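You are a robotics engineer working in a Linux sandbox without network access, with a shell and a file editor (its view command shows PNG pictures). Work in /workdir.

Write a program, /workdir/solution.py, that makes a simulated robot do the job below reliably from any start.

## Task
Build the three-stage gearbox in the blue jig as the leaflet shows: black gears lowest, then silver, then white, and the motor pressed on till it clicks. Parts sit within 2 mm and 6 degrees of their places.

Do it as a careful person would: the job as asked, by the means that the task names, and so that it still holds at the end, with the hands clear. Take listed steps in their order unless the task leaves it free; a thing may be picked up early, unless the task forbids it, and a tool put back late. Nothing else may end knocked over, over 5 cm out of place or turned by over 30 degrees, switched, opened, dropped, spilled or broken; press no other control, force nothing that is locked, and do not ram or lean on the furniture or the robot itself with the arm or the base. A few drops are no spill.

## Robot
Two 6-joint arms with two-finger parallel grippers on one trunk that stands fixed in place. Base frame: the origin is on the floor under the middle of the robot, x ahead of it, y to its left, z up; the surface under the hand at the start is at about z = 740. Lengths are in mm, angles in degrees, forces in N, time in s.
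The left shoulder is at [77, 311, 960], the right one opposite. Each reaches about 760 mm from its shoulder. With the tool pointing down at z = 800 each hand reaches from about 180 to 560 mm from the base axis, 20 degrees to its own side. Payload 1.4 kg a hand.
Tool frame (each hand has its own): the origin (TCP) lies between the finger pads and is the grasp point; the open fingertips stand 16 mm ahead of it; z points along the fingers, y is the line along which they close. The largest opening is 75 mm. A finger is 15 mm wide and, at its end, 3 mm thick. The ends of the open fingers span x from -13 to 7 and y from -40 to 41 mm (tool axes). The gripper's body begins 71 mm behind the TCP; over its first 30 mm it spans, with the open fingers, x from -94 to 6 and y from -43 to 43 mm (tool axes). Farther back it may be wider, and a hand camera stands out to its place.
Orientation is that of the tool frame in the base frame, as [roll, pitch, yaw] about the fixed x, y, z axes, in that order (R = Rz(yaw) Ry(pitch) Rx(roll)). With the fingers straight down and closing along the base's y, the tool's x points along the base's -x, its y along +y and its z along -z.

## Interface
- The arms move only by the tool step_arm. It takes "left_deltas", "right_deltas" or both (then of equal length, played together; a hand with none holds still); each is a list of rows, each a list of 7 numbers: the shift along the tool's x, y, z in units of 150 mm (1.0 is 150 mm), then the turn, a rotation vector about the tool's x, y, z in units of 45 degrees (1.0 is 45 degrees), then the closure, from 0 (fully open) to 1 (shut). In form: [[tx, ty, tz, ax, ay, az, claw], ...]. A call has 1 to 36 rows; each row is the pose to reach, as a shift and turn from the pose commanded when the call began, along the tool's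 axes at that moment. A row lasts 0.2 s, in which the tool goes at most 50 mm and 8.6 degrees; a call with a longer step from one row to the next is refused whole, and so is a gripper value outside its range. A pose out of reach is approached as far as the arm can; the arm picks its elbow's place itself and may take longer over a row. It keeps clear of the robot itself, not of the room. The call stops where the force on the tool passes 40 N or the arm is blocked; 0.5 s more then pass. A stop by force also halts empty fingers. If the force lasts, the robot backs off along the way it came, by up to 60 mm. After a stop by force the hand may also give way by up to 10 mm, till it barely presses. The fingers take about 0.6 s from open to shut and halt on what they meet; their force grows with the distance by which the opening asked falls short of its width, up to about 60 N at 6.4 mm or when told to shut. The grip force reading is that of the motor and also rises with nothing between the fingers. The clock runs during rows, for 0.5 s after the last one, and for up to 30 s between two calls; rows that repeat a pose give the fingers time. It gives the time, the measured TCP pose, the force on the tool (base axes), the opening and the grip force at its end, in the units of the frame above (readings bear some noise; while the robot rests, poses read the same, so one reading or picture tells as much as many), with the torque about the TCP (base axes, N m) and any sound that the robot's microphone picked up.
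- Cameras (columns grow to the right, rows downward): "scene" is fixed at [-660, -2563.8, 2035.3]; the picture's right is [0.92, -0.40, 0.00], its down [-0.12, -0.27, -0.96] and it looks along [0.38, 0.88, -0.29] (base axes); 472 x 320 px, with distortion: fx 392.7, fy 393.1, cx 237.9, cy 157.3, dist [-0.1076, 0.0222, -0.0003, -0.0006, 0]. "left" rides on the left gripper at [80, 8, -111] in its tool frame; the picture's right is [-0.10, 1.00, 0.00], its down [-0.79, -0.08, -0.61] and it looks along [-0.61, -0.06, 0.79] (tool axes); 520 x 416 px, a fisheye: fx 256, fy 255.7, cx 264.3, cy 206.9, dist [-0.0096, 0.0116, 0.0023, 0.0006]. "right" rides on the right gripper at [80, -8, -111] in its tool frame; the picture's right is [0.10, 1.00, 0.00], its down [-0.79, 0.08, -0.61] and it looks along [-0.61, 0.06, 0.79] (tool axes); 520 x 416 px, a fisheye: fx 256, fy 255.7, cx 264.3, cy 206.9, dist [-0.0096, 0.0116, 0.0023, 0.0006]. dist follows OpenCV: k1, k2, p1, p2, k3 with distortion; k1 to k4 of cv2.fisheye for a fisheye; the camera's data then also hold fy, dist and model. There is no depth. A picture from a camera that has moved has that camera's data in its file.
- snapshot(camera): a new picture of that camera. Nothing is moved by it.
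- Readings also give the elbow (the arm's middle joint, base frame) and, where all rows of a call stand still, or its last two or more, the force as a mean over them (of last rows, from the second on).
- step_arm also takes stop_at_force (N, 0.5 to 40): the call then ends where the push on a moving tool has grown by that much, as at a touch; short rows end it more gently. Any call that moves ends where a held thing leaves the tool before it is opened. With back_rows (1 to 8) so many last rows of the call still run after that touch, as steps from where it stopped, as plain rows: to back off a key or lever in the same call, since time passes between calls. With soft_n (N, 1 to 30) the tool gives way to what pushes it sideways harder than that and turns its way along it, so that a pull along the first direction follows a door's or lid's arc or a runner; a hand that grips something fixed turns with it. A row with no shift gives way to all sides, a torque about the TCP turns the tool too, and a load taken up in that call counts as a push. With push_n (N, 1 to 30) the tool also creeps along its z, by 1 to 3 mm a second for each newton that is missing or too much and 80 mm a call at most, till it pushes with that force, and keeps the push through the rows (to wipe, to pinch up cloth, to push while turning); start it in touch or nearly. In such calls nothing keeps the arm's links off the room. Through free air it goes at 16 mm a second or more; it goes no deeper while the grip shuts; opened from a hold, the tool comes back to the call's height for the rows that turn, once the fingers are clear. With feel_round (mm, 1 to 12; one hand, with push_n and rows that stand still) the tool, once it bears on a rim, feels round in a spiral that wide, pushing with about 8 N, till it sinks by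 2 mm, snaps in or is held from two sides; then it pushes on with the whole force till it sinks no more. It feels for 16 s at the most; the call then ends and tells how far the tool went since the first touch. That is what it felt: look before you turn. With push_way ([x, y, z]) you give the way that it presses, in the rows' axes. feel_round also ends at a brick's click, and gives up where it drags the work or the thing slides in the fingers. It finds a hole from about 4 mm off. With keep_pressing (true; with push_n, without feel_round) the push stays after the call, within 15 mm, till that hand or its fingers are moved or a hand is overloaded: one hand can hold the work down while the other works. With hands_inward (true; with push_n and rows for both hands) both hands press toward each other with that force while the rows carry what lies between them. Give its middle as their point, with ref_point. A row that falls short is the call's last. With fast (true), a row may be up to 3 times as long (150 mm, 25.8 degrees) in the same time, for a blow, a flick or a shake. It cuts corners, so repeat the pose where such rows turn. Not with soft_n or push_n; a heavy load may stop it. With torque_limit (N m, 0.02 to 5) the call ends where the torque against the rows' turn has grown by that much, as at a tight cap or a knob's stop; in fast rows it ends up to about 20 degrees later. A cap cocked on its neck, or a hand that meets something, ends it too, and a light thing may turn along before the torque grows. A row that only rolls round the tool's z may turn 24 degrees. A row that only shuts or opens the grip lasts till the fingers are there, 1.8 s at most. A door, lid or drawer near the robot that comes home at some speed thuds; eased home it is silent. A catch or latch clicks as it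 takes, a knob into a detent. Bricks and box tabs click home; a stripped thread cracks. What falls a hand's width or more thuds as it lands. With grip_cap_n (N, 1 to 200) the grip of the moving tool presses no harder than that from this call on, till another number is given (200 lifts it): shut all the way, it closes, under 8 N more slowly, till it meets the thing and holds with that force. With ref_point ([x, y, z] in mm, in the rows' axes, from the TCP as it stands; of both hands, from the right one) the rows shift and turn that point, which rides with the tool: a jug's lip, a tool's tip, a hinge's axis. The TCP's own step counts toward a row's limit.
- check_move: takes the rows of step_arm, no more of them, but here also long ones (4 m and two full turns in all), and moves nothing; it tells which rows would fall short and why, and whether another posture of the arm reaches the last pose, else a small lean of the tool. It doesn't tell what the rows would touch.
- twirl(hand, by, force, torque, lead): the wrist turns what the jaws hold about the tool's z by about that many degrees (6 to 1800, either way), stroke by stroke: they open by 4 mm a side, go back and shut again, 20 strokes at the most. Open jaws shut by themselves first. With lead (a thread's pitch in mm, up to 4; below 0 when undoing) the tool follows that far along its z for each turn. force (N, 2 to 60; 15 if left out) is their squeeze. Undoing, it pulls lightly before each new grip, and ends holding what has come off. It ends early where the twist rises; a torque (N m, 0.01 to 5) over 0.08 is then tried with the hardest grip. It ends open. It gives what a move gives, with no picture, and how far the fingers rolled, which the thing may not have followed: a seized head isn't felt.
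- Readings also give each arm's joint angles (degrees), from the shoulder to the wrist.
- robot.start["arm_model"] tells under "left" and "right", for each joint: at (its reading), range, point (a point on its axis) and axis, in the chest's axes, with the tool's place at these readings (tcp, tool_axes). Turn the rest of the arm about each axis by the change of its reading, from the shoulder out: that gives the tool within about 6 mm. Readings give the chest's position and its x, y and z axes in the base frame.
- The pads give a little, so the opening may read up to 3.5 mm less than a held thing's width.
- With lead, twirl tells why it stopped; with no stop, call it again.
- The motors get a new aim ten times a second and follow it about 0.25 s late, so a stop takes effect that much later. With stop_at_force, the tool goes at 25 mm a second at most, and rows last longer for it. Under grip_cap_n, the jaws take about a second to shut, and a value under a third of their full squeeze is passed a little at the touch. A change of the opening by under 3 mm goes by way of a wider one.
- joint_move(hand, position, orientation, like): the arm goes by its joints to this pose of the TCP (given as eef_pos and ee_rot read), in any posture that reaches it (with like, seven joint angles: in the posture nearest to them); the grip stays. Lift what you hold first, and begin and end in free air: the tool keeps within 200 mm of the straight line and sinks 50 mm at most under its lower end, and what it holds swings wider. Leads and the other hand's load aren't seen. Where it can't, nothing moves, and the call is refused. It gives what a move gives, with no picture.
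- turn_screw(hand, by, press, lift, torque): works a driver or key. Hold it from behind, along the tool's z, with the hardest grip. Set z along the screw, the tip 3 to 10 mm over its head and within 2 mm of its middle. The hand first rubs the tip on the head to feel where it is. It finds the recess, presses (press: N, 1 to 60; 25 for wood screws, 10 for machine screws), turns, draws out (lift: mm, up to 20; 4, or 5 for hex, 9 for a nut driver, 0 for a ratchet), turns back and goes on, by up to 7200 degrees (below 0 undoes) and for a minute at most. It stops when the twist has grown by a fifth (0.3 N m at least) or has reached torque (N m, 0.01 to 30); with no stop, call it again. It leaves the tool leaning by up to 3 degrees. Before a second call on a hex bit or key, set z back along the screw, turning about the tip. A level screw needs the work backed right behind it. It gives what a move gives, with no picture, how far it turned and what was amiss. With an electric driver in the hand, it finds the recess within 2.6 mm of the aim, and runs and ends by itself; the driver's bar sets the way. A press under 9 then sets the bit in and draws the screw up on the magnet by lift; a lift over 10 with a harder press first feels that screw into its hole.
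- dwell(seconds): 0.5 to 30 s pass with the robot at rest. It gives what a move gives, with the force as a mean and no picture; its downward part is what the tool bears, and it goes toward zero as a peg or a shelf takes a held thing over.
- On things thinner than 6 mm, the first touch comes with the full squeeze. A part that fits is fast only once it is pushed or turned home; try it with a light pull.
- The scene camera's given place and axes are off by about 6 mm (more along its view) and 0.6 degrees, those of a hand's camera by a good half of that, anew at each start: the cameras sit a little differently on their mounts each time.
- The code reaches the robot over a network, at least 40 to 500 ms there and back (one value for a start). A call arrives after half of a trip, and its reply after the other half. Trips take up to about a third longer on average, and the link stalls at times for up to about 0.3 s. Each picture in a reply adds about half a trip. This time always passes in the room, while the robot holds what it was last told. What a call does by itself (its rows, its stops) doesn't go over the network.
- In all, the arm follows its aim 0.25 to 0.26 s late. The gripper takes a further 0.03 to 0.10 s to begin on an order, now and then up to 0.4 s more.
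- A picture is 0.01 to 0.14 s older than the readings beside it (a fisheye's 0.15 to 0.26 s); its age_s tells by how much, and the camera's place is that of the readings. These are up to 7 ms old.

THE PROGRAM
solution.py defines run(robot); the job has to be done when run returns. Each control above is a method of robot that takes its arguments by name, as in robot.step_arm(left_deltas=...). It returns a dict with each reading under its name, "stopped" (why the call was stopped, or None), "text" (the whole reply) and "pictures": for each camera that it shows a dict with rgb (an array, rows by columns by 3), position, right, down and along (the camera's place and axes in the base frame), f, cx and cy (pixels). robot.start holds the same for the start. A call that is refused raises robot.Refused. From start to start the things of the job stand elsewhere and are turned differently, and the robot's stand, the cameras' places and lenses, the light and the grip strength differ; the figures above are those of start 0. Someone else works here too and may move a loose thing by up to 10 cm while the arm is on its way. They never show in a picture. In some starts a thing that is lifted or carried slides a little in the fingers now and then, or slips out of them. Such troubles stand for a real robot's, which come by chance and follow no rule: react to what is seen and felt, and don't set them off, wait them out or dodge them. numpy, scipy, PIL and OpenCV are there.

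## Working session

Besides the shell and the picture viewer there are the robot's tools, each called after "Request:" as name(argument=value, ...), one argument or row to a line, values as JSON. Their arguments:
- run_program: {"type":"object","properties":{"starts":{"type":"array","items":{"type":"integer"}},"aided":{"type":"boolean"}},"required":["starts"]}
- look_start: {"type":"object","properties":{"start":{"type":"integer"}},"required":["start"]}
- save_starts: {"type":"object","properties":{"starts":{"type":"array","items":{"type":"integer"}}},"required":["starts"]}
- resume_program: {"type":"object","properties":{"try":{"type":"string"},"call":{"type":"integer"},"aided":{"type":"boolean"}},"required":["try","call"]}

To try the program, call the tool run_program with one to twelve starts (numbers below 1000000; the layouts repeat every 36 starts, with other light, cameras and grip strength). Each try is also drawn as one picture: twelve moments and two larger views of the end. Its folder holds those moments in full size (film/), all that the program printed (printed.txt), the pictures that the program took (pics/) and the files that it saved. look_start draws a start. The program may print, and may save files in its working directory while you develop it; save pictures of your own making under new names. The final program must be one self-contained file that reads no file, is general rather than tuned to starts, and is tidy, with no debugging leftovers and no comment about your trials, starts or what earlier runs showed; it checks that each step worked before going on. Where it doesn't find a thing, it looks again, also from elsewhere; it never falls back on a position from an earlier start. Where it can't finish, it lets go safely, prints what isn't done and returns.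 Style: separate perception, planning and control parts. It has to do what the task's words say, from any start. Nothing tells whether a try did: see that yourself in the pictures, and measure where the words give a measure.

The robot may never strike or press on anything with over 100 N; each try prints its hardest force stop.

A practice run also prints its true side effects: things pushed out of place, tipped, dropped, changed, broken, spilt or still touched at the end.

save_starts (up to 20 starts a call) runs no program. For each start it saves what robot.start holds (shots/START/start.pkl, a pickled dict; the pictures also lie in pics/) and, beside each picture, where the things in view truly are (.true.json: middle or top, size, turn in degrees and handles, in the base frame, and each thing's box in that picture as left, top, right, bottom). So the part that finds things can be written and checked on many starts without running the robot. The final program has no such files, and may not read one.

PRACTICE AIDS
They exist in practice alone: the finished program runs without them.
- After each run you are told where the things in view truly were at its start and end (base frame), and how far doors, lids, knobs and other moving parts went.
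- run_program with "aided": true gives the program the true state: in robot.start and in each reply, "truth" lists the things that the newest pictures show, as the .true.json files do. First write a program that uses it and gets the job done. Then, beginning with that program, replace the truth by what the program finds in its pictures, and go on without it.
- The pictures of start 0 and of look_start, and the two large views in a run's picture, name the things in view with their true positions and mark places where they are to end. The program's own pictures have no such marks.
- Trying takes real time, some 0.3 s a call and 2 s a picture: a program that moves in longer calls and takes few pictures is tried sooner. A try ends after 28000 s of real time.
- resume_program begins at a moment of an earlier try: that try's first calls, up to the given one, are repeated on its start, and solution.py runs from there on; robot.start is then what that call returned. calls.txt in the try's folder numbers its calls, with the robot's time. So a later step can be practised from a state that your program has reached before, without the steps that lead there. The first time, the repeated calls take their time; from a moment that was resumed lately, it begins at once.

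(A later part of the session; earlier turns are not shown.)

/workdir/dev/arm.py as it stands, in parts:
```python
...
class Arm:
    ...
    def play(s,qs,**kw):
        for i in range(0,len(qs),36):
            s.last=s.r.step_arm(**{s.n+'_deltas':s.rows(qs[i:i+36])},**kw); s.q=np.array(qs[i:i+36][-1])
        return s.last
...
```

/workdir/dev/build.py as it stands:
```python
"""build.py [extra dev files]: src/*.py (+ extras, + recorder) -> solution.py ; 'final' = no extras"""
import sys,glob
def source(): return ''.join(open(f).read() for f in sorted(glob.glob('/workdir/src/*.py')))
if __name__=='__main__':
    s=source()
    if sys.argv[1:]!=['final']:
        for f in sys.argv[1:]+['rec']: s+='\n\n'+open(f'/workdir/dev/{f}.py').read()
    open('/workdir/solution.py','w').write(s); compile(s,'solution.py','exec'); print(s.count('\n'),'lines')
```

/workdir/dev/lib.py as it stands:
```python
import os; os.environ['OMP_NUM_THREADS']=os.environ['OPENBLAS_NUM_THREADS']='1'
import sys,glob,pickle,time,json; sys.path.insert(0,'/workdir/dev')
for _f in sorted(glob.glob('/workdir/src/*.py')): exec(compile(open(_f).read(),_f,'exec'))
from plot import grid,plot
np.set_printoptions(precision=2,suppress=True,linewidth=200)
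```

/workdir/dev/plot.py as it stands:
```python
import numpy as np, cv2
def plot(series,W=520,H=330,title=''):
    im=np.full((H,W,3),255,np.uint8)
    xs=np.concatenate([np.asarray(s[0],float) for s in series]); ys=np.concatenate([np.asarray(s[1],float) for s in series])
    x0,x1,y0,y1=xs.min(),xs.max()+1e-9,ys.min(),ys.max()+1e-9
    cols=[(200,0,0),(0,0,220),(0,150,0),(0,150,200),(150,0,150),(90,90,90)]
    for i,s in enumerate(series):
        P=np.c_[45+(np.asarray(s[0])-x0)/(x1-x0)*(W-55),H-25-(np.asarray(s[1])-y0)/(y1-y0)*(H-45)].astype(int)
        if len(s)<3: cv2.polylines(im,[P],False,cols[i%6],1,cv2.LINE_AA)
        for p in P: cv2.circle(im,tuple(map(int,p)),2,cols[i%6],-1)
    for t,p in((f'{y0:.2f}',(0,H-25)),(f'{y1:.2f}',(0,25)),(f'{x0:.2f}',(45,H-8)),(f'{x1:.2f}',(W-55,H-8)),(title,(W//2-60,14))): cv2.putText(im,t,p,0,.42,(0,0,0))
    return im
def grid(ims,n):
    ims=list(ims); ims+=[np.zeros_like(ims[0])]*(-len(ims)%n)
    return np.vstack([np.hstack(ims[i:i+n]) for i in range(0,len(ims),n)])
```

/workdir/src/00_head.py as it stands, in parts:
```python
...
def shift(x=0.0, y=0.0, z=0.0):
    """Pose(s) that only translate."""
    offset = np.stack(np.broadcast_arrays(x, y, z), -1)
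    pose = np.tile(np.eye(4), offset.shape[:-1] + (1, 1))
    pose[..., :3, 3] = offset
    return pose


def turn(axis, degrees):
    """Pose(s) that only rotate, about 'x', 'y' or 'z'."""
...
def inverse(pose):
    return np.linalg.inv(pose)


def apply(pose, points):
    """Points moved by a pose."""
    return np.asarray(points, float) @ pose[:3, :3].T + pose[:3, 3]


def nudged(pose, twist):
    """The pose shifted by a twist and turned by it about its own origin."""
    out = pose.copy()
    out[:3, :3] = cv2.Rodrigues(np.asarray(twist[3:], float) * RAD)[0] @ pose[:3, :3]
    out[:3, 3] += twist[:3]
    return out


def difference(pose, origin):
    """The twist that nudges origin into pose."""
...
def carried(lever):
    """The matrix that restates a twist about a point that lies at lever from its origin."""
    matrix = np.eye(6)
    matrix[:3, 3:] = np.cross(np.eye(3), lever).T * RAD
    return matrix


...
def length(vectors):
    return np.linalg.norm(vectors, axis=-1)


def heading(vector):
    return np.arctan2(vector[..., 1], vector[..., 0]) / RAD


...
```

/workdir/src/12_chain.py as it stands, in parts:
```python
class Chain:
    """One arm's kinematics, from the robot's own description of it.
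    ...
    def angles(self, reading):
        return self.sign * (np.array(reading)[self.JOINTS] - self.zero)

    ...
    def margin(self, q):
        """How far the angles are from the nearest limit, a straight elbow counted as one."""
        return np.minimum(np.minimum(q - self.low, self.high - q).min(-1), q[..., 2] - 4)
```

```bash
cd /workdir; cat > src/10_solids.py <<'E'


# ================================================================ models

def clip_rays(planes, eye, rays):
    """Where rays from the eye enter and leave the convex body normal . point <= offset."""
    along = rays @ planes[:, :3].T
    along[abs(along) < 1e-9] = 1e-9
    at = (planes[:, 3] - planes[:, :3] @ eye) / along
    return np.where(along < 0, at, 0).max(1), np.where(along > 0, at, np.inf).min(1)


def box_planes(low, high):
    return np.c_[np.vstack([-np.eye(3), np.eye(3)]), np.r_[-np.asarray(low), high]]


@dataclass
class Tube:
    """An upright hollow cylinder. Its faint edges, named as in outline(), are not looked for."""
    material: str
    inner: float
    outer: float
    bottom: float
    top: float
    x: float = 0.0
    y: float = 0.0
    faint: tuple = ()

    def cast(self, eye, rays, shrink=0.0):
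        """How far along each ray it is met; infinite for a miss."""
        origin, flat = eye[:2] - (self.x, self.y), rays[:, :2]
        a, b = (flat * flat).sum(1) + 1e-12, flat @ origin

        def crossings(radius):
            root = np.sqrt(np.maximum(b * b - a * (origin @ origin - radius ** 2), 0))
            return (-b - root) / a, (-b + root) / a

        rise = np.where(abs(rays[:, 2]) < 1e-9, 1e-9, rays[:, 2])
        low, high = (self.bottom + shrink - eye[2]) / rise, (self.top - shrink - eye[2]) / rise
        enter, leave = crossings(self.outer - shrink)
        enter = np.maximum(np.maximum(enter, np.minimum(low, high)), 0)
        leave = np.minimum(leave, np.maximum(low, high))
        if self.inner:
            first, last = crossings(self.inner + shrink)
            enter = np.where((enter > first) & (enter < last), last, enter)
        return np.where(enter < leave, enter, np.inf)

    def distance(self, points):
        radius = np.hypot(points[..., 0] - self.x, points[..., 1] - self.y)
        side = np.maximum(radius - self.outer, self.inner - radius if self.inner else -np.inf)
        end = np.maximum(points[..., 2] - self.top, self.bottom - points[..., 2])
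        return np.hypot(np.maximum(side, 0), np.maximum(end, 0)) + np.minimum(np.maximum(side, end), 0)

    def outline(self, eye, step):
        """Points on the rims and flanks, their tangents, and points just beyond the end faces."""
        for name, radius, z, beyond in (('top', self.outer, self.top, .3), ('foot', self.outer, self.bottom, -.3),
                                        ('mouth', self.inner, self.top, .3), ('floor', self.inner, self.bottom, -.3)):
            if radius and name not in self.faint:
                angle = np.linspace(0, 2 * np.pi, max(8, int(2 * np.pi * radius / step)), endpoint=False)
                c, s = np.cos(angle), np.sin(angle)
                points = np.c_[self.x + radius * c, self.y + radius * s, np.full(len(c), z)]
                yield points, np.c_[-s, c, 0 * c], points + (0, 0, -beyond)
        away = np.hypot(eye[0] - self.x, eye[1] - self.y)
        z = np.arange(self.bottom + step / 2, self.top - step / 4, step)
        if away > self.outer and 'flank' not in self.faint:
            for side in (-1, 1):
                angle = np.arctan2(eye[1] - self.y, eye[0] - self.x) + side * np.arccos(self.outer / away)
                points = np.c_[0 * z + self.x + self.outer * np.cos(angle), 0 * z + self.y + self.outer * np.sin(angle), z]
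                yield points, np.c_[0 * z, 0 * z, 0 * z + 1], points


@dataclass
class Box:
    """An upright block; inner and outer are its two half widths, along x and y."""
    material: str
    half_x: float
    half_y: float
    bottom: float
    top: float
    x: float = 0.0
    y: float = 0.0
    faint: tuple = ()

    def corners(self):
        return (np.array([self.x - self.half_x, self.y - self.half_y, self.bottom]),
                np.array([self.x + self.half_x, self.y + self.half_y, self.top]))

    def cast(self, eye, rays, shrink=0.0):
        low, high = self.corners()
        enter, leave = clip_rays(box_planes(low + shrink, high - shrink), eye, rays)
        return np.where(enter < leave, enter, np.inf)

    def distance(self, points):
        low, high = self.corners()
        out = np.maximum(low - points, points - high)
        return length(np.maximum(out, 0)) + np.minimum(out.max(-1), 0)

    def outline(self, eye, step):
        low, high = self.corners()
        for name, z, beyond in (('top', self.top, .3), ('foot', self.bottom, -.3)):
            for axis, side in itertools.product((0, 1), (low, high)):
                if name not in self.faint:
                    along = np.arange(low[axis] + 4, high[axis] - 4, 1.5 * step)
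                    points = np.tile([*side[:2], z], (len(along), 1))
                    points[:, axis] = along
                    yield points, np.tile(np.eye(3)[axis], (len(along), 1)), points + (0, 0, -beyond)


class Solid:
    """A rigid shape made of tubes and boxes, standing on z = 0."""

    def __init__(self, *pieces):
        self.pieces = pieces
        self.height = max(p.top for p in pieces)
        self.radius = max(np.hypot(p.x, p.y) + p.outer if isinstance(p, Tube)
                          else length(abs(np.array(p.corners())[:, :2]).max(0)) for p in pieces)
        self.middle = np.array([0, 0, self.height / 2])
        self.extent = np.hypot(self.radius, self.height / 2)

    def cast(self, eye, rays, shrink=0.0):
        """How far along each ray the shape is met, and on which piece."""
        hits = np.array([p.cast(eye, rays, shrink) for p in self.pieces])
        return hits.min(0), hits.argmin(0)

    def distance(self, points):
        return np.min([p.distance(points) for p in self.pieces], 0)

    def outline(self, eye, step):
        """Points and tangents of the edges that are seen from the eye."""
        points, tangents, probes = map(np.vstack, zip(*(e for p in self.pieces for e in p.outline(eye, step))))
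        seen = (self.distance(probes) > -0.1) & (self.cast(eye, points - eye, 0.12)[0] > 1)
        return points[seen], tangents[seen]
E
sed -i 's/"""An upright block; inner and outer are its two half widths, along x and y."""/"""An upright block, with the methods of Tube."""/; s/Points on the rims and flanks, their tangents, and points just beyond the end faces./Points on the rims and flanks, their tangents, and the points moved off the end faces./' src/10_solids.py
cat > src/11_things.py <<'E'


EAR, PIN_CIRCLE = 34.0, 16.0
PIN_ANGLES = (0.0, 120.0, 240.0)


def ears(material, bottom, top, dowel='steel'):
    """The two ears of a housing part, along x, with their dowels."""
    pieces = [Tube(material, 0, 6.5, bottom, top, x) for x in (-EAR, EAR)]
    return pieces + [Tube(dowel, 0, 2.2, top, top + 5.5, x, faint=('top', 'foot')) for x in (-EAR, EAR) if dowel]


def pins(bottom):
    return [Tube('steel', 0, 2.2, bottom, bottom + 9.5, *turn('z', a)[:2, 0] * PIN_CIRCLE, faint=('top', 'foot'))
            for a in PIN_ANGLES]


def screws(x, y, z):
    return [Tube('steel', 0, 3.5, z, z + 1, i * x, j * y, faint=('foot',)) for i in (-1, 1) for j in (-1, 1)]


JIG_SHAPE = Solid(Tube('blue', 21.6, 29, 8.3, 47.7, faint=('floor',)), *ears('blue', 8.3, 47.7),
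                  Box('grey', 63, 49, 0, 8.3), *screws(56, 42, 8.3))


@dataclass(eq=False)
class Thing:
    """Something on the bench or in a hand, and where it is."""
    kind: object
    pose: np.ndarray


class Gripper:
    """The shape of a hand in its tool frame."""
    TIP = 16.0
    WIDEST = 75.0

    @classmethod
    def hides(cls, eye, rays, opening, margin=1.5):
        """How far along each ray from the hand's own camera the hand is met; infinite for a miss."""
        bodies = [box_planes((-97, -85, -200), (7, 85, -68))]
        for side in (-1, 1):
            bodies.append(np.array([[1, 0, 0, 7], [0, 0, 1, cls.TIP], [-.64, 0, .77, 14.2], [0, 0, -1, 70],
                                    [0, -side, 0, -opening / 2], [0, .93 * side, .37, .93 * (opening / 2 + 2) + 5.9]]))
        hits = [clip_rays(planes + (0, 0, 0, margin), eye, rays) for planes in bodies]
        return np.min([np.where(enter < leave, enter, np.inf) for enter, leave in hits], 0)
E
cat > src/20_picture.py <<'E'


# ================================================================ perception

class Picture:
    """A picture of a hand camera, with the state of its arm."""

    def __init__(self, data, sensor, play, opening):
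        self.rgb = data['rgb'].astype(np.float32)
        self.focal = np.array([data['f'], data['fy']])
        self.centre = np.array([data['cx'], data['cy']])
        self.lens = np.r_[np.array(data['dist'])[3::-1], 1]
        self.sensor, self.play, self.opening = sensor, play.copy(), opening
        self.q = sensor.chain.solve(self.stated_pose(data) @ inverse(sensor.mount))
        red, green, blue = cv2.split(self.rgb)
        self.contrast = np.dstack([green - (red + blue) / 2, 0.6 * (blue - red), 0.117 * (red + green + blue)])
        self.place()

    @staticmethod
    def stated_pose(data):
        pose = shift(*data['position'])
        u, _, v = np.linalg.svd(np.array([data['right'], data['down'], data['along']]).T)
        pose[:3, :3] = u @ v
        return pose

    def place(self):
        """Takes the camera's pose from the arm's present calibration."""
        self.tool = self.sensor.tool(self.q, self.play)
        self.pose = self.tool @ self.sensor.true_mount()
        self.eye = self.pose[:3, 3]

    def project(self, points):
        local = (points - self.eye) @ self.pose[:3, :3]
        radius = length(local[..., :2]) + 1e-9
        angle = np.arctan2(radius, local[..., 2])
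        return self.centre + self.focal * local[..., :2] * (angle * np.polyval(self.lens, angle ** 2) / radius)[..., None]

    def rays(self, pixels):
        flat = (pixels - self.centre) / self.focal
        angle = radius = length(flat) + 1e-9
        for _ in range(4):
            angle = radius / np.polyval(self.lens, angle ** 2)
        return np.concatenate([flat * (np.sin(angle) / radius)[..., None], np.cos(angle)[..., None]], -1) @ self.pose[:3, :3].T

    def at_height(self, pixels, z):
        """The points at a height that the pixels show."""
        rays = self.rays(pixels)
        return self.eye + rays * ((z - self.eye[2]) / np.minimum(rays[..., 2], -1e-3))[..., None]

    def shows(self, points, margin=1.5):
        """Whether points lie in the picture and are not hidden by the hand."""
        pixels = self.project(points)
        inside = ((pixels > 3) & (pixels < np.array(self.rgb.shape[1::-1]) - 4)).all(1) & (length(pixels - self.centre) < 270)
        to_tool = inverse(self.tool)
        eye = apply(to_tool, self.eye)
        return inside & (Gripper.hides(eye, apply(to_tool, points) - eye, self.opening, margin) > 1)

    def cast(self, thing, rays, shrink=0.0):
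        """How far along each ray a thing is met, and on which of its pieces."""
        return thing.kind.shape.cast(apply(inverse(thing.pose), self.eye), rays @ thing.pose[:3, :3], shrink)

    def pixel_size(self, point):
        return length(point - self.eye) / self.focal[0]
E
cat > src/21_belief.py <<'E'


class Belief:
    """A Kalman filter over the errors of the arms' calibrations and of the things' poses.

    Each member owns a block of the state and takes up its corrections through correct().
    """

    def __init__(self):
        self.blocks = {}
        self.covariance = np.zeros((0, 0))

    def reset(self, member, covariance):
        """Starts a member's block anew, unrelated to all others."""
        if member not in self.blocks:
            self.blocks[member] = len(self.covariance) + np.arange(len(covariance))
            self.covariance = np.pad(self.covariance, (0, len(covariance)))
        block = self.blocks[member]
        self.covariance[block] = self.covariance[:, block] = 0
        self.covariance[np.ix_(block, block)] = covariance

    def fade(self, member, part, keep, variance):
        """Lets a part of a block decay toward its resting variance."""
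        block = self.blocks[member][part]
        self.covariance[block] *= keep[:, None]
        self.covariance[:, block] *= keep
        self.covariance[block, block] += (1 - keep ** 2) * variance

    def rows(self, *terms):
        """A measurement's Jacobian, from (member, Jacobian on its block) pairs."""
        rows = np.zeros((len(terms[0][1]), len(self.covariance)))
        for member, jacobian in terms:
            rows[:, self.blocks[member]] += jacobian
        return rows

    def spread(self, rows):
        return rows @ self.covariance @ rows.T

    def update(self, rows, residual, noise):
        shared = self.covariance @ rows.T
        gain = np.linalg.solve(rows @ shared + noise, shared.T).T
        self.covariance -= gain @ shared.T
        self.covariance = (self.covariance + self.covariance.T) / 2
        correction = gain @ residual
        for member, block in self.blocks.items():
            member.correct(correction[block])


class Sensor:
    """Where an arm's tool and camera truly are, given the angles that its motors read.

    A joint's true angle differs by an offset, a gain, its sag under the hand's weight, the play
    of its gears and a small drift that changes as the arm moves. The arm's foot and the
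    camera's mount are a little out of place too.
    """
    FOOT, MOUNT, JOINTS, DRIFT = slice(0, 6), slice(6, 12), slice(12, 42), slice(36, 42)
    SPREAD = np.r_[[1.5] * 3, .6, .6, .01, [2.0] * 3, [.25] * 3, [1.6] * 6, [.12] * 6,
                   .01, .1, .1, .3, .3, .3, [.05] * 6, .08, .06, .06, .09, .09, .12]
    USUAL = np.r_[np.zeros(24), 0, 0, 0, .35, .65, 0, -.13, -.08, -.03, -.04, -.06, -.13, np.zeros(6)]
    MID_POSTURE = np.array([0, 30, 70, 60, 0, 0])
    HAND_WEIGHT_AT = (-44, 0, -130)

    def __init__(self, chain, tool, picture, belief):
        self.chain, self.belief = chain, belief
        self.mount = inverse(tool) @ Picture.stated_pose(picture)
        self.values = self.USUAL.copy()
        self.last = chain.solve(tool)
        belief.reset(self, np.diag(self.SPREAD ** 2))

    def correct(self, change):
        self.values += change

    def moved_to(self, q):
        keep = np.exp(-abs(q - self.last) / 12 - length(q - self.last) / 60 - 0.02)
        self.belief.fade(self, self.DRIFT, keep, self.SPREAD[self.DRIFT] ** 2)
        self.values[self.DRIFT] *= keep
        self.last = q

    def terms(self, q, play):
        """The change of each true angle with each of the joints' error values."""
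        lever = -self.chain.jacobian(q, apply(self.chain.tool(q), self.HAND_WEIGHT_AT))[2] / RAD / 100
        return np.hstack([np.diag(t) for t in (np.ones(6), (q - self.MID_POSTURE) / 50, lever, play, np.ones(6))])

    def foot(self):
        return nudged(shift(*self.chain.base), self.values[self.FOOT]) @ shift(*-self.chain.base)

    def true_mount(self):
        return nudged(self.mount, self.values[self.MOUNT])

    def tool(self, q, play):
        return self.foot() @ self.chain.tool(q + self.terms(q, play) @ self.values[self.JOINTS])

    def solve(self, tool, play=np.zeros(6)):
        """The motor angles that bring the tool truly to a pose."""
        q = true = self.chain.solve(inverse(self.foot()) @ tool)
        for _ in range(2):
            q = true - self.terms(q, play) @ self.values[self.JOINTS]
        return q

    def camera_jacobian(self, picture, point):
        """The camera's twist about a point with each error value."""
        terms = self.terms(picture.q, picture.play)
        joints = self.chain.jacobian(picture.q + terms @ self.values[self.JOINTS], point)
        mount = carried(point - picture.eye) @ np.kron(np.eye(2), picture.tool[:3, :3])
        return np.hstack([carried(point - self.chain.base), mount, joints @ terms])
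E
cat > src/40_arm.py <<'E'


# ================================================================ control

class Arm:
    """Drives one arm. Its joints stop short of their command by their friction, so each
    command leads by the lag that the joint has shown in that direction."""
    ROW_SHIFT, ROW_TURN, MOST_ROWS = 46.0, 8.0, 36
    FRICTION = np.array([.37, 1.25, .8, .65, .55, .5])
    SCATTER = np.array([.16, .2, .35, .09, .09, .15])

    def __init__(self, robot, name, belief):
        self.robot, self.name = robot, name
        self.side = 1 if name == 'left' else -1
        self.chain = Chain(robot.start['arm_model'][name], np.round(robot.start['chest position']))
        self.command = self.q = self.chain.angles(robot.start['arm_model'][name]['at'])
        self.sensor = Sensor(self.chain, self.chain.tool(self.q), robot.start['pictures'][name], belief)
        self.lag = np.array([-self.FRICTION, self.FRICTION])
        self.play = np.zeros(6)
        self.asked_opening = Gripper.WIDEST
        self.read(robot.start)

    def read(self, reply):
        """Takes the angles from a reply, sharpened by the finer reading of the tool's pose."""
        self.reply = reply
        self.opening = reply[self.name + '_gripper_width']
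        q = self.chain.angles(reply[self.name + '_joint angles'])
        roll, pitch, yaw = reply[self.name + '_ee_rot']
        tool = shift(*reply[self.name + '_eef_pos']) @ turn('z', yaw) @ turn('y', pitch) @ turn('x', roll)
        weights = np.array([.4] * 3 + [.7] * 3)
        jacobian = self.chain.jacobian(q, tool[:3, 3]) * weights[:, None]
        error = difference(tool, self.chain.tool(q)) * weights
        q = q + np.linalg.solve(jacobian.T @ jacobian + np.eye(6), jacobian.T @ error)
        pulled = np.clip(1.5 * (self.command - q - self.lag.mean(0)) / self.FRICTION, -1, 1)
        self.play = np.where(abs(q - self.q) > 0.15, pulled, self.play)
        self.q = q

    def tool(self):
        """Where the tool truly is."""
        return self.sensor.tool(self.q, self.play)

    def picture(self):
        data = self.robot.snapshot(camera=self.name)['pictures'][self.name]
        self.sensor.moved_to(self.q)
        return Picture(data, self.sensor, self.play, self.opening)

    def rows_needed(self, start, end):
        poses = self.chain.tool(np.linspace(start, end, 5))
        steps = np.array([difference(b, a) for a, b in zip(poses, poses[1:])])
        return 4 * max(length(steps[:, :3]).max() / self.ROW_SHIFT, length(steps[:, 3:]).max() / self.ROW_TURN)

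    def send(self, commands, **options):
        """Plays joint commands, one a row, with more rows between those that lie far apart."""
        rows = [self.command]
        for command in commands:
            count = max(1, int(np.ceil(self.rows_needed(rows[-1], command))))
            rows += list(np.linspace(rows[-1], command, count + 1)[1:])
        closure = float(np.clip(1 - self.asked_opening / Gripper.WIDEST, 0, 1))
        for first in range(1, len(rows), self.MOST_ROWS):
            part = np.array(rows[first:first + self.MOST_ROWS])
            poses = inverse(self.chain.tool(self.command)) @ self.chain.tool(part)
            deltas = [[*map(float, difference(p, np.eye(4)) / np.repeat([150, 45], 3)), closure] for p in poses]
            reply = self.robot.step_arm(**{self.name + '_deltas': deltas}, **options)
            self.command = part[-1]
            self.read(reply)

    def follow(self, path, rest=1):
        """Goes through a list of joint angles, one a row, with the friction made up for."""
        commands, previous = [], self.q
        lead, travel = self.command - self.q, np.zeros(6)
        for q in path:
            step = q - previous
            travel = np.where(step * travel < 0, 0, travel) + step
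            new_lead = np.where(abs(travel) > 0.1, np.where(travel > 0, self.lag[1], self.lag[0]), lead)
            if not commands:
                commands.append(self.q + new_lead)
            commands.append(q + new_lead)
            lead, previous = new_lead, q
        self.send(commands + commands[-1:] * rest)
        shown = self.command - self.q
        for direction, moved in enumerate((travel < -1.5, travel > 1.5)):
            self.lag[direction] += 0.25 * moved * np.clip(shown - self.lag[direction], -0.5, 0.5)

    def move(self, *waypoints, speed=0.9, rest=1):
        """Goes through joint waypoints, gently at the start and at the end."""
        points = np.array([self.q, *waypoints])
        marks = np.cumsum([0] + [self.rows_needed(a, b) + 1e-6 for a, b in zip(points, points[1:])])
        ramp = 3
        count = max(2, int(np.ceil(marks[-1] / speed + ramp - 1)))
        pace = np.minimum(np.minimum(np.arange(count) + 1, (count - np.arange(count) - .5)), ramp)
        progress = np.cumsum(pace) / pace.sum() * marks[-1]
        self.follow(np.array([np.interp(progress, marks, joint) for joint in points.T]).T, rest)
E
cat > dev/rec.py <<'E'
import pickle, time, traceback
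_run = run
class Recorder:
    def __init__(s, robot):
        s._r = robot; s.start = robot.start; s.Refused = robot.Refused; s.log = []; s.notes = []
    def __getattr__(s, name):
        f = getattr(s._r, name)
        def call(**kw):
            t = time.time()
            try: out = f(**kw)
            except s.Refused as e:
                s.log.append((name, kw, str(e), 0)); raise
            o = dict(out)
            if o.get('pictures'): o['pictures'] = {k: {**p, 'rgb': cv2.imencode('.png', p['rgb'])[1]} for k, p in o['pictures'].items()}
            s.log.append((name, kw, o, time.time() - t)); return out
        return call
def run(robot):
    r = Recorder(robot); t = time.time()
    try: _run(r)
    except Exception: print(traceback.format_exc()[-900:])
    pickle.dump((r.start, r.log, r.notes), open('rec.pkl', 'wb'))
    print('calls', len(r.log), 'pics', sum(l[0] == 'snapshot' for l in r.log), 'real %.0f cpu %.0f' % (time.time() - t, time.process_time()))
E
cat > dev/x1.py <<'E'
def hand_pose(arm, azimuth, radius, z, pitch, yaw=0.):
    return shift(*arm.chain.base[:2]) @ turn('z', azimuth) @ shift(radius, 0, z) @ turn('y', 180 - pitch) @ turn('z', -yaw)
def viewq(arm, X, yaw, pitch, ang, d):
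    az = heading(X - arm.chain.base)
    R = turn('z', az) @ turn('y', 180 - pitch) @ turn('z', -yaw)
    ray = R[:3, :3] @ [-np.sin(ang * RAD), 0, np.cos(ang * RAD)]
    T = shift(*(X - d * ray - R[:3, :3] @ arm.sensor.mount[:3, 3])) @ R
    q = arm.chain.solve(T)
    return q if arm.chain.margin(q) > 6 and T[2, 3] > 850 else None
def run(robot):
    B = Belief(); arms = [Arm(robot, n, B) for n in ('right', 'left')]
    park = lambda a: a.move(a.chain.solve(hand_pose(a, 65 * a.side, 330, 980, 0)))
    for a in arms[::-1]: park(a)
    cands = []
    def snap(a, tag):
        p = a.picture(); robot.notes.append((tag, a.name, len(robot.log) - 1, a.play.copy(), a.opening, a.command.copy(), a.q.copy(), a.lag.copy())); return p
    for a in arms:
        for az, r, pitch in [(50, 500, 15), (20, 500, 15), (-10, 500, 15), (-38, 500, 15), (-36, 330, 0), (0, 310, 0), (36, 310, 0)]:
            a.move(a.chain.solve(hand_pose(a, az * a.side, r, 930, pitch))); p = snap(a, 'survey')
            R, G, Bl = cv2.split(p.rgb); m = ((Bl > 1.25 * G) & (Bl > 1.7 * R) & (Bl > 25)).astype(np.uint8)
            n, lab, st, ce = cv2.connectedComponentsWithStats(m)
            for i in range(1, n):
                if st[i, 4] < 300: continue
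                X = p.at_height(np.argwhere(lab == i)[:, ::-1].astype(float), 775.)
                c = X.mean(0); ext = np.percentile(length(X - c), 98)
                if 30 < ext < 60 and 250 < c[0] < 700 and p.shows(c + 55 * np.array([[1, 0, 0], [-1, 0, 0], [0, 1, 0], [0, -1, 0]])).all(): cands.append(c)
        park(a)
    J = np.median(cands, 0); print('jig', J.round(), len(cands))
    for a in arms:
        a.move(a.chain.solve(hand_pose(a, heading(J - a.chain.base), 400, 950, 10)))
        for yaw, pitch, ang, d in [(0, 10, 10, 240), (55, 15, 15, 220), (30, 30, 20, 200), (-30, 30, 10, 220), (-55, 10, 25, 230), (0, 0, 35, 250)]:
            for extra in range(0, 40, 5):
                q = viewq(a, J, yaw, pitch + extra, ang, d)
                if q is not None: a.move(q); snap(a, 'jig'); break
        a.move(a.chain.solve(hand_pose(a, heading(J - a.chain.base), 400, 950, 10))); park(a)
    print('lag', arms[0].lag.round(2).tolist())
E
python3 dev/build.py x1
```

```text
662 lines
```

Request:
run_program(
  starts=[0,1,5],
  aided=true,
)

```text
start 0: the program ran to its end; ended at 102 s after 58 calls; force stops 0; side effects: none; picture: runs/011_start0/film.png
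truly, at the start (base frame, mm): gear cover middle [681.0, 350.0, 759.0], turned 10.0 degrees; ball bearing middle [493.0, -419.0, 744.0], turned 112.0 degrees; output spindle middle [394.0, 206.0, 776.0], turned 76.0 degrees; black planet gear middle [488.0, 138.0, 751.0], turned 33.0 degrees; black planet gear middle [643.0, -184.0, 745.0], turned -140.0 degrees; black planet gear middle [518.0, -230.0, 749.0], turned -10.0 degrees; black ring gear middle [332.0, -68.0, 752.0], turned 169.0 degrees; planet carrier middle [469.0, 322.0, 758.0], turned 57.0 degrees; silver planet gear middle [627.0, -2.0, 745.0], turned 75.0 degrees; silver planet gear middle [314.0, -152.0, 745.0], turned -64.0 degrees; silver planet gear middle [394.0, -184.0, 745.0], turned 106.0 degrees; silver ring gear middle [349.0, -376.0, 750.0], turned -75.0 degrees; planet carrier middle [569.0, 277.0, 758.0], turned -47.0 degrees; white planet gear middle [460.0, 93.0, 745.0], turned -136.0 degrees; white planet gear middle [519.0, -353.0, 745.0], turned -23.0 degrees; white planet gear middle [342.0, -220.0, 745.0], turned 42.0 degrees
truly, at the end (base frame, mm): gear cover middle [681.0, 350.0, 759.0], turned 10.0 degrees; ball bearing middle [493.0, -419.0, 744.0], turned 112.0 degrees; output spindle middle [394.0, 206.0, 776.0], turned 76.0 degrees; black planet gear middle [488.0, 138.0, 751.0], turned 33.0 degrees; black planet gear middle [643.0, -184.0, 745.0], turned -140.0 degrees; black planet gear middle [518.0, -230.0, 749.0], turned -10.0 degrees; black ring gear middle [332.0, -68.0, 752.0], turned 169.0 degrees; planet carrier middle [469.0, 322.0, 758.0], turned 57.0 degrees; silver planet gear middle [314.0, -152.0, 745.0], turned -64.0 degrees; silver planet gear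 middle [394.0, -184.0, 745.0], turned 106.0 degrees; silver ring gear middle [349.0, -376.0, 750.0], turned -75.0 degrees; planet carrier middle [569.0, 277.0, 758.0], turned -47.0 degrees; white planet gear middle [460.0, 93.0, 745.0], turned -136.0 degrees; white planet gear middle [519.0, -353.0, 745.0], turned -23.0 degrees; white planet gear middle [342.0, -220.0, 745.0], turned 42.0 degrees; white ring gear middle [502.0, -502.0, 750.0], turned 171.0 degrees
jig [473. -13. 775.] 6
lag [[-0.33, -1.32, -0.88, -0.57, -0.63, -0.67], [0.33, 1.16, 0.45, 0.63, 0.64, 0.6]]
calls 58 pics 24 real 108 cpu 1

start 1: the program ran to its end; ended at 112 s after 58 calls; force stops 0; side effects: none; picture: runs/011_start1/film.png
truly, at the start (base frame, mm): gear cover middle [627.0, 133.0, 759.0], turned -158.0 degrees; ball bearing middle [523.0, -516.0, 744.0], turned 47.0 degrees; output spindle middle [366.0, -279.0, 770.0], turned -82.0 degrees; black planet gear middle [616.0, -576.0, 745.0], turned 17.0 degrees; black planet gear middle [323.0, -488.0, 745.0], turned -7.0 degrees; black planet gear middle [326.0, -106.0, 745.0], turned -70.0 degrees; black ring gear middle [525.0, -60.0, 752.0], turned -37.0 degrees; planet carrier middle [445.0, 52.0, 758.0], turned 68.0 degrees; silver planet gear middle [367.0, -377.0, 745.0], turned -117.0 degrees; silver planet gear middle [284.0, -633.0, 745.0], turned -141.0 degrees; silver planet gear middle [381.0, -598.0, 745.0], turned 176.0 degrees; silver ring gear middle [277.0, -337.0, 750.0], turned -33.0 degrees; planet carrier middle [343.0, 55.0, 758.0], turned -60.0 degrees; white planet gear middle [305.0, -212.0, 745.0], turned 161.0 degrees; white planet gear middle [268.0, -108.0, 745.0],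 turned -157.0 degrees; white planet gear middle [452.0, -502.0, 745.0], turned -58.0 degrees
truly, at the end (base frame, mm): gear cover middle [627.0, 133.0, 759.0], turned -158.0 degrees; ball bearing middle [523.0, -516.0, 744.0], turned 47.0 degrees; output spindle middle [366.0, -279.0, 770.0], turned -82.0 degrees; black planet gear middle [616.0, -576.0, 745.0], turned 17.0 degrees; black planet gear middle [323.0, -488.0, 745.0], turned -7.0 degrees; black planet gear middle [326.0, -106.0, 745.0], turned -70.0 degrees; black ring gear middle [525.0, -60.0, 752.0], turned -37.0 degrees; planet carrier middle [445.0, 52.0, 758.0], turned 68.0 degrees; silver planet gear middle [367.0, -377.0, 745.0], turned -117.0 degrees; silver planet gear middle [284.0, -633.0, 745.0], turned -141.0 degrees; silver planet gear middle [381.0, -598.0, 745.0], turned 176.0 degrees; silver ring gear middle [277.0, -337.0, 750.0], turned -33.0 degrees; planet carrier middle [343.0, 55.0, 758.0], turned -60.0 degrees; white planet gear middle [305.0, -212.0, 745.0], turned 161.0 degrees; white planet gear middle [268.0, -108.0, 745.0], turned -157.0 degrees; white planet gear middle [452.0, -502.0, 745.0], turned -58.0 degrees
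jig [ 424. -138.  775.] 2
lag [[-0.36, -1.44, -1.01, -0.75, -0.64, -0.54], [0.4, 1.21, 0.7, 0.78, 0.57, 0.68]]
calls 58 pics 24 real 109 cpu 1

start 5: the program ran to its end; ended at 115 s after 56 calls; force stops 0; side effects: none; picture: runs/011_start5/film.png
truly, at the start (base frame, mm): gear cover middle [615.0, 67.0, 765.0], turned -109.0 degrees; ball bearing middle [593.0, -476.0, 744.0], turned 33.0 degrees; output spindle middle [356.0, 219.0, 770.0], turned -62.0 degrees; black planet gear middle [462.0, -360.0, 745.0], turned 109.0 degrees; black planet gear middle [451.0, -180.0, 745.0], turned -169.0 degrees; black planet gear middle [420.0, -224.0, 745.0], turned -96.0 degrees; black ring gear middle [359.0, -243.0, 752.0], turned -81.0 degrees; planet carrier middle [609.0, -88.0, 752.0], turned -165.0 degrees; silver planet gear middle [348.0, -89.0, 745.0], turned -125.0 degrees; silver planet gear middle [428.0, -12.0, 745.0], turned -157.0 degrees; silver ring gear middle [478.0, -589.0, 750.0], turned -153.0 degrees; planet carrier middle [413.0, 344.0, 752.0], turned 38.0 degrees; white planet gear middle [768.0, -391.0, 745.0], turned 16.0 degrees; white planet gear middle [485.0, -14.0, 745.0], turned 51.0 degrees; white ring gear middle [488.0, -432.0, 750.0], turned 4.0 degrees; geared motor middle [669.0, 193.0, 778.0], turned 67.0 degrees
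truly, at the end (base frame, mm): gear cover middle [615.0, 67.0, 765.0], turned -109.0 degrees; ball bearing middle [593.0, -476.0, 744.0], turned 33.0 degrees; black planet gear middle [462.0, -360.0, 745.0], turned 109.0 degrees; black planet gear middle [451.0, -180.0, 745.0], turned -169.0 degrees; black planet gear middle [420.0, -224.0, 745.0], turned -96.0 degrees; black ring gear middle [359.0, -243.0, 752.0], turned -81.0 degrees; planet carrier middle [609.0, -88.0, 752.0], turned -165.0 degrees; silver planet gear middle [348.0, -89.0, 745.0], turned -125.0 degrees; silver planet gear middle [775.0, -325.0, 745.0], turned -130.0 degrees; silver planet gear middle [428.0, -12.0, 745.0], turned -157.0 degrees; silver ring gear middle [478.0, -589.0, 750.0], turned -153.0 degrees; white planet gear middle [560.0, -261.0, 749.0], turned -122.0 degrees; white planet gear middle [768.0, -391.0, 745.0], turned 16.0 degrees; white planet gear middle [485.0, -14.0, 745.0], turned 51.0 degrees; white ring gear middle [488.0, -432.0, 750.0], turned 4.0 degrees
jig [528. -84. 775.] 2
lag [[-0.33, -1.41, -0.87, -0.77, -0.5, -0.59], [0.3, 1.21, 0.75, 0.62, 0.53, 0.63]]
calls 56 pics 23 real 109 cpu 1
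```

```bash
cd /workdir; cat >> dev/lib.py <<'E'
def load(run):
    st,log,notes=pickle.load(open(f'/workdir/runs/{run}/rec.pkl','rb'))
    for l in log:
        if isinstance(l[2],dict):
            for p in (l[2].get('pictures') or {}).values(): p['rgb']=cv2.imdecode(p['rgb'],1)
    return st,log,notes
def bgr(p,gamma=.75): return np.ascontiguousarray((255*(np.asarray(p)[...,::-1]/255.)**gamma).astype(np.uint8))
E
python3 - <<'E'
import sys; sys.path.insert(0,'dev')
from lib import *
st,log,notes=load('011_start5')
ims=[bgr(log[n[2]][2]['pictures'][n[1]]['rgb'][:330])[::-1,::-1] for n in notes if n[0]=='survey']
cv2.imwrite('view/a.png',grid(ims,4))
print([ (l[0],round(l[3],1),len(l[1].get('right_deltas',[]))) for l in log[:14]]); print(log[2][2]['text'])
print([ (n[5]-n[6]).round(2).tolist() for n in notes[:7]])
E
```

```text
[('step_arm', 2.6, 0), ('step_arm', 1.8, 13), ('step_arm', 2.3, 10), ('snapshot', 2.9, 0), ('step_arm', 1.7, 11), ('snapshot', 2.7, 0), ('step_arm', 1.4, 11), ('snapshot', 1.7, 0), ('step_arm', 1.4, 11), ('snapshot', 2.5, 0), ('step_arm', 1.4, 9), ('snapshot', 2.1, 0), ('step_arm', 1.3, 10), ('snapshot', 2.2, 0)]
clock: 11.1
left_eef_pos: [200.5, 602.2, 980.6]
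left_ee_rot: [179.9, 0.6, -114.7]
left_force: [-0.6, -2.9, 0.2]
left_wrist_torque: [0.01, 0.11, 0.08]
left_gripper_width: 75.2
left_finger_force: 0.0
left_joint angles: [-65.1, 23.0, 0.0, 76.5, 79.8, 90.1, 0.2]
left_elbow: [114.5, 411.5, 1202.9]
right_eef_pos: [382.3, -682.3, 930.8]
right_ee_rot: [-179.9, 15.2, 129.8]
right_force: [-10.3, 12.2, -4.4]
right_wrist_torque: [0.07, 0.02, 0.04]
right_gripper_width: 74.9
right_finger_force: 0.0
right_joint angles: [-49.9, 54.5, 0.0, 35.2, 75.1, 90.2, 0.3]
right_elbow: [211.1, -480.9, 1110.6]
right joints allow a turn about the tool's z of: [120.0, -120.0]
chest position: [0.1, -0.0, 960.0]
chest axes: [[1.0, 0.0, 0.0], [0.0, 1.0, 0.0], [0.0, 0.0, 1.0]]
[[0.21, 1.35, -1.03, -0.48, 0.37, 0.26], [0.2, 0.59, 0.41, -0.15, -0.34, -0.42], [0.1, -0.76, -0.6, 0.36, 0.45, -0.42], [0.06, 0.8, -0.09, 0.33, -0.56, -0.52], [-0.34, -1.41, 0.72, -0.53, -0.38, -0.41], [-0.37, -1.11, 0.38, -0.29, 0.25, 0.62], [-0.28, 0.68, -0.33, 0.36, -0.55, 0.51]]
```

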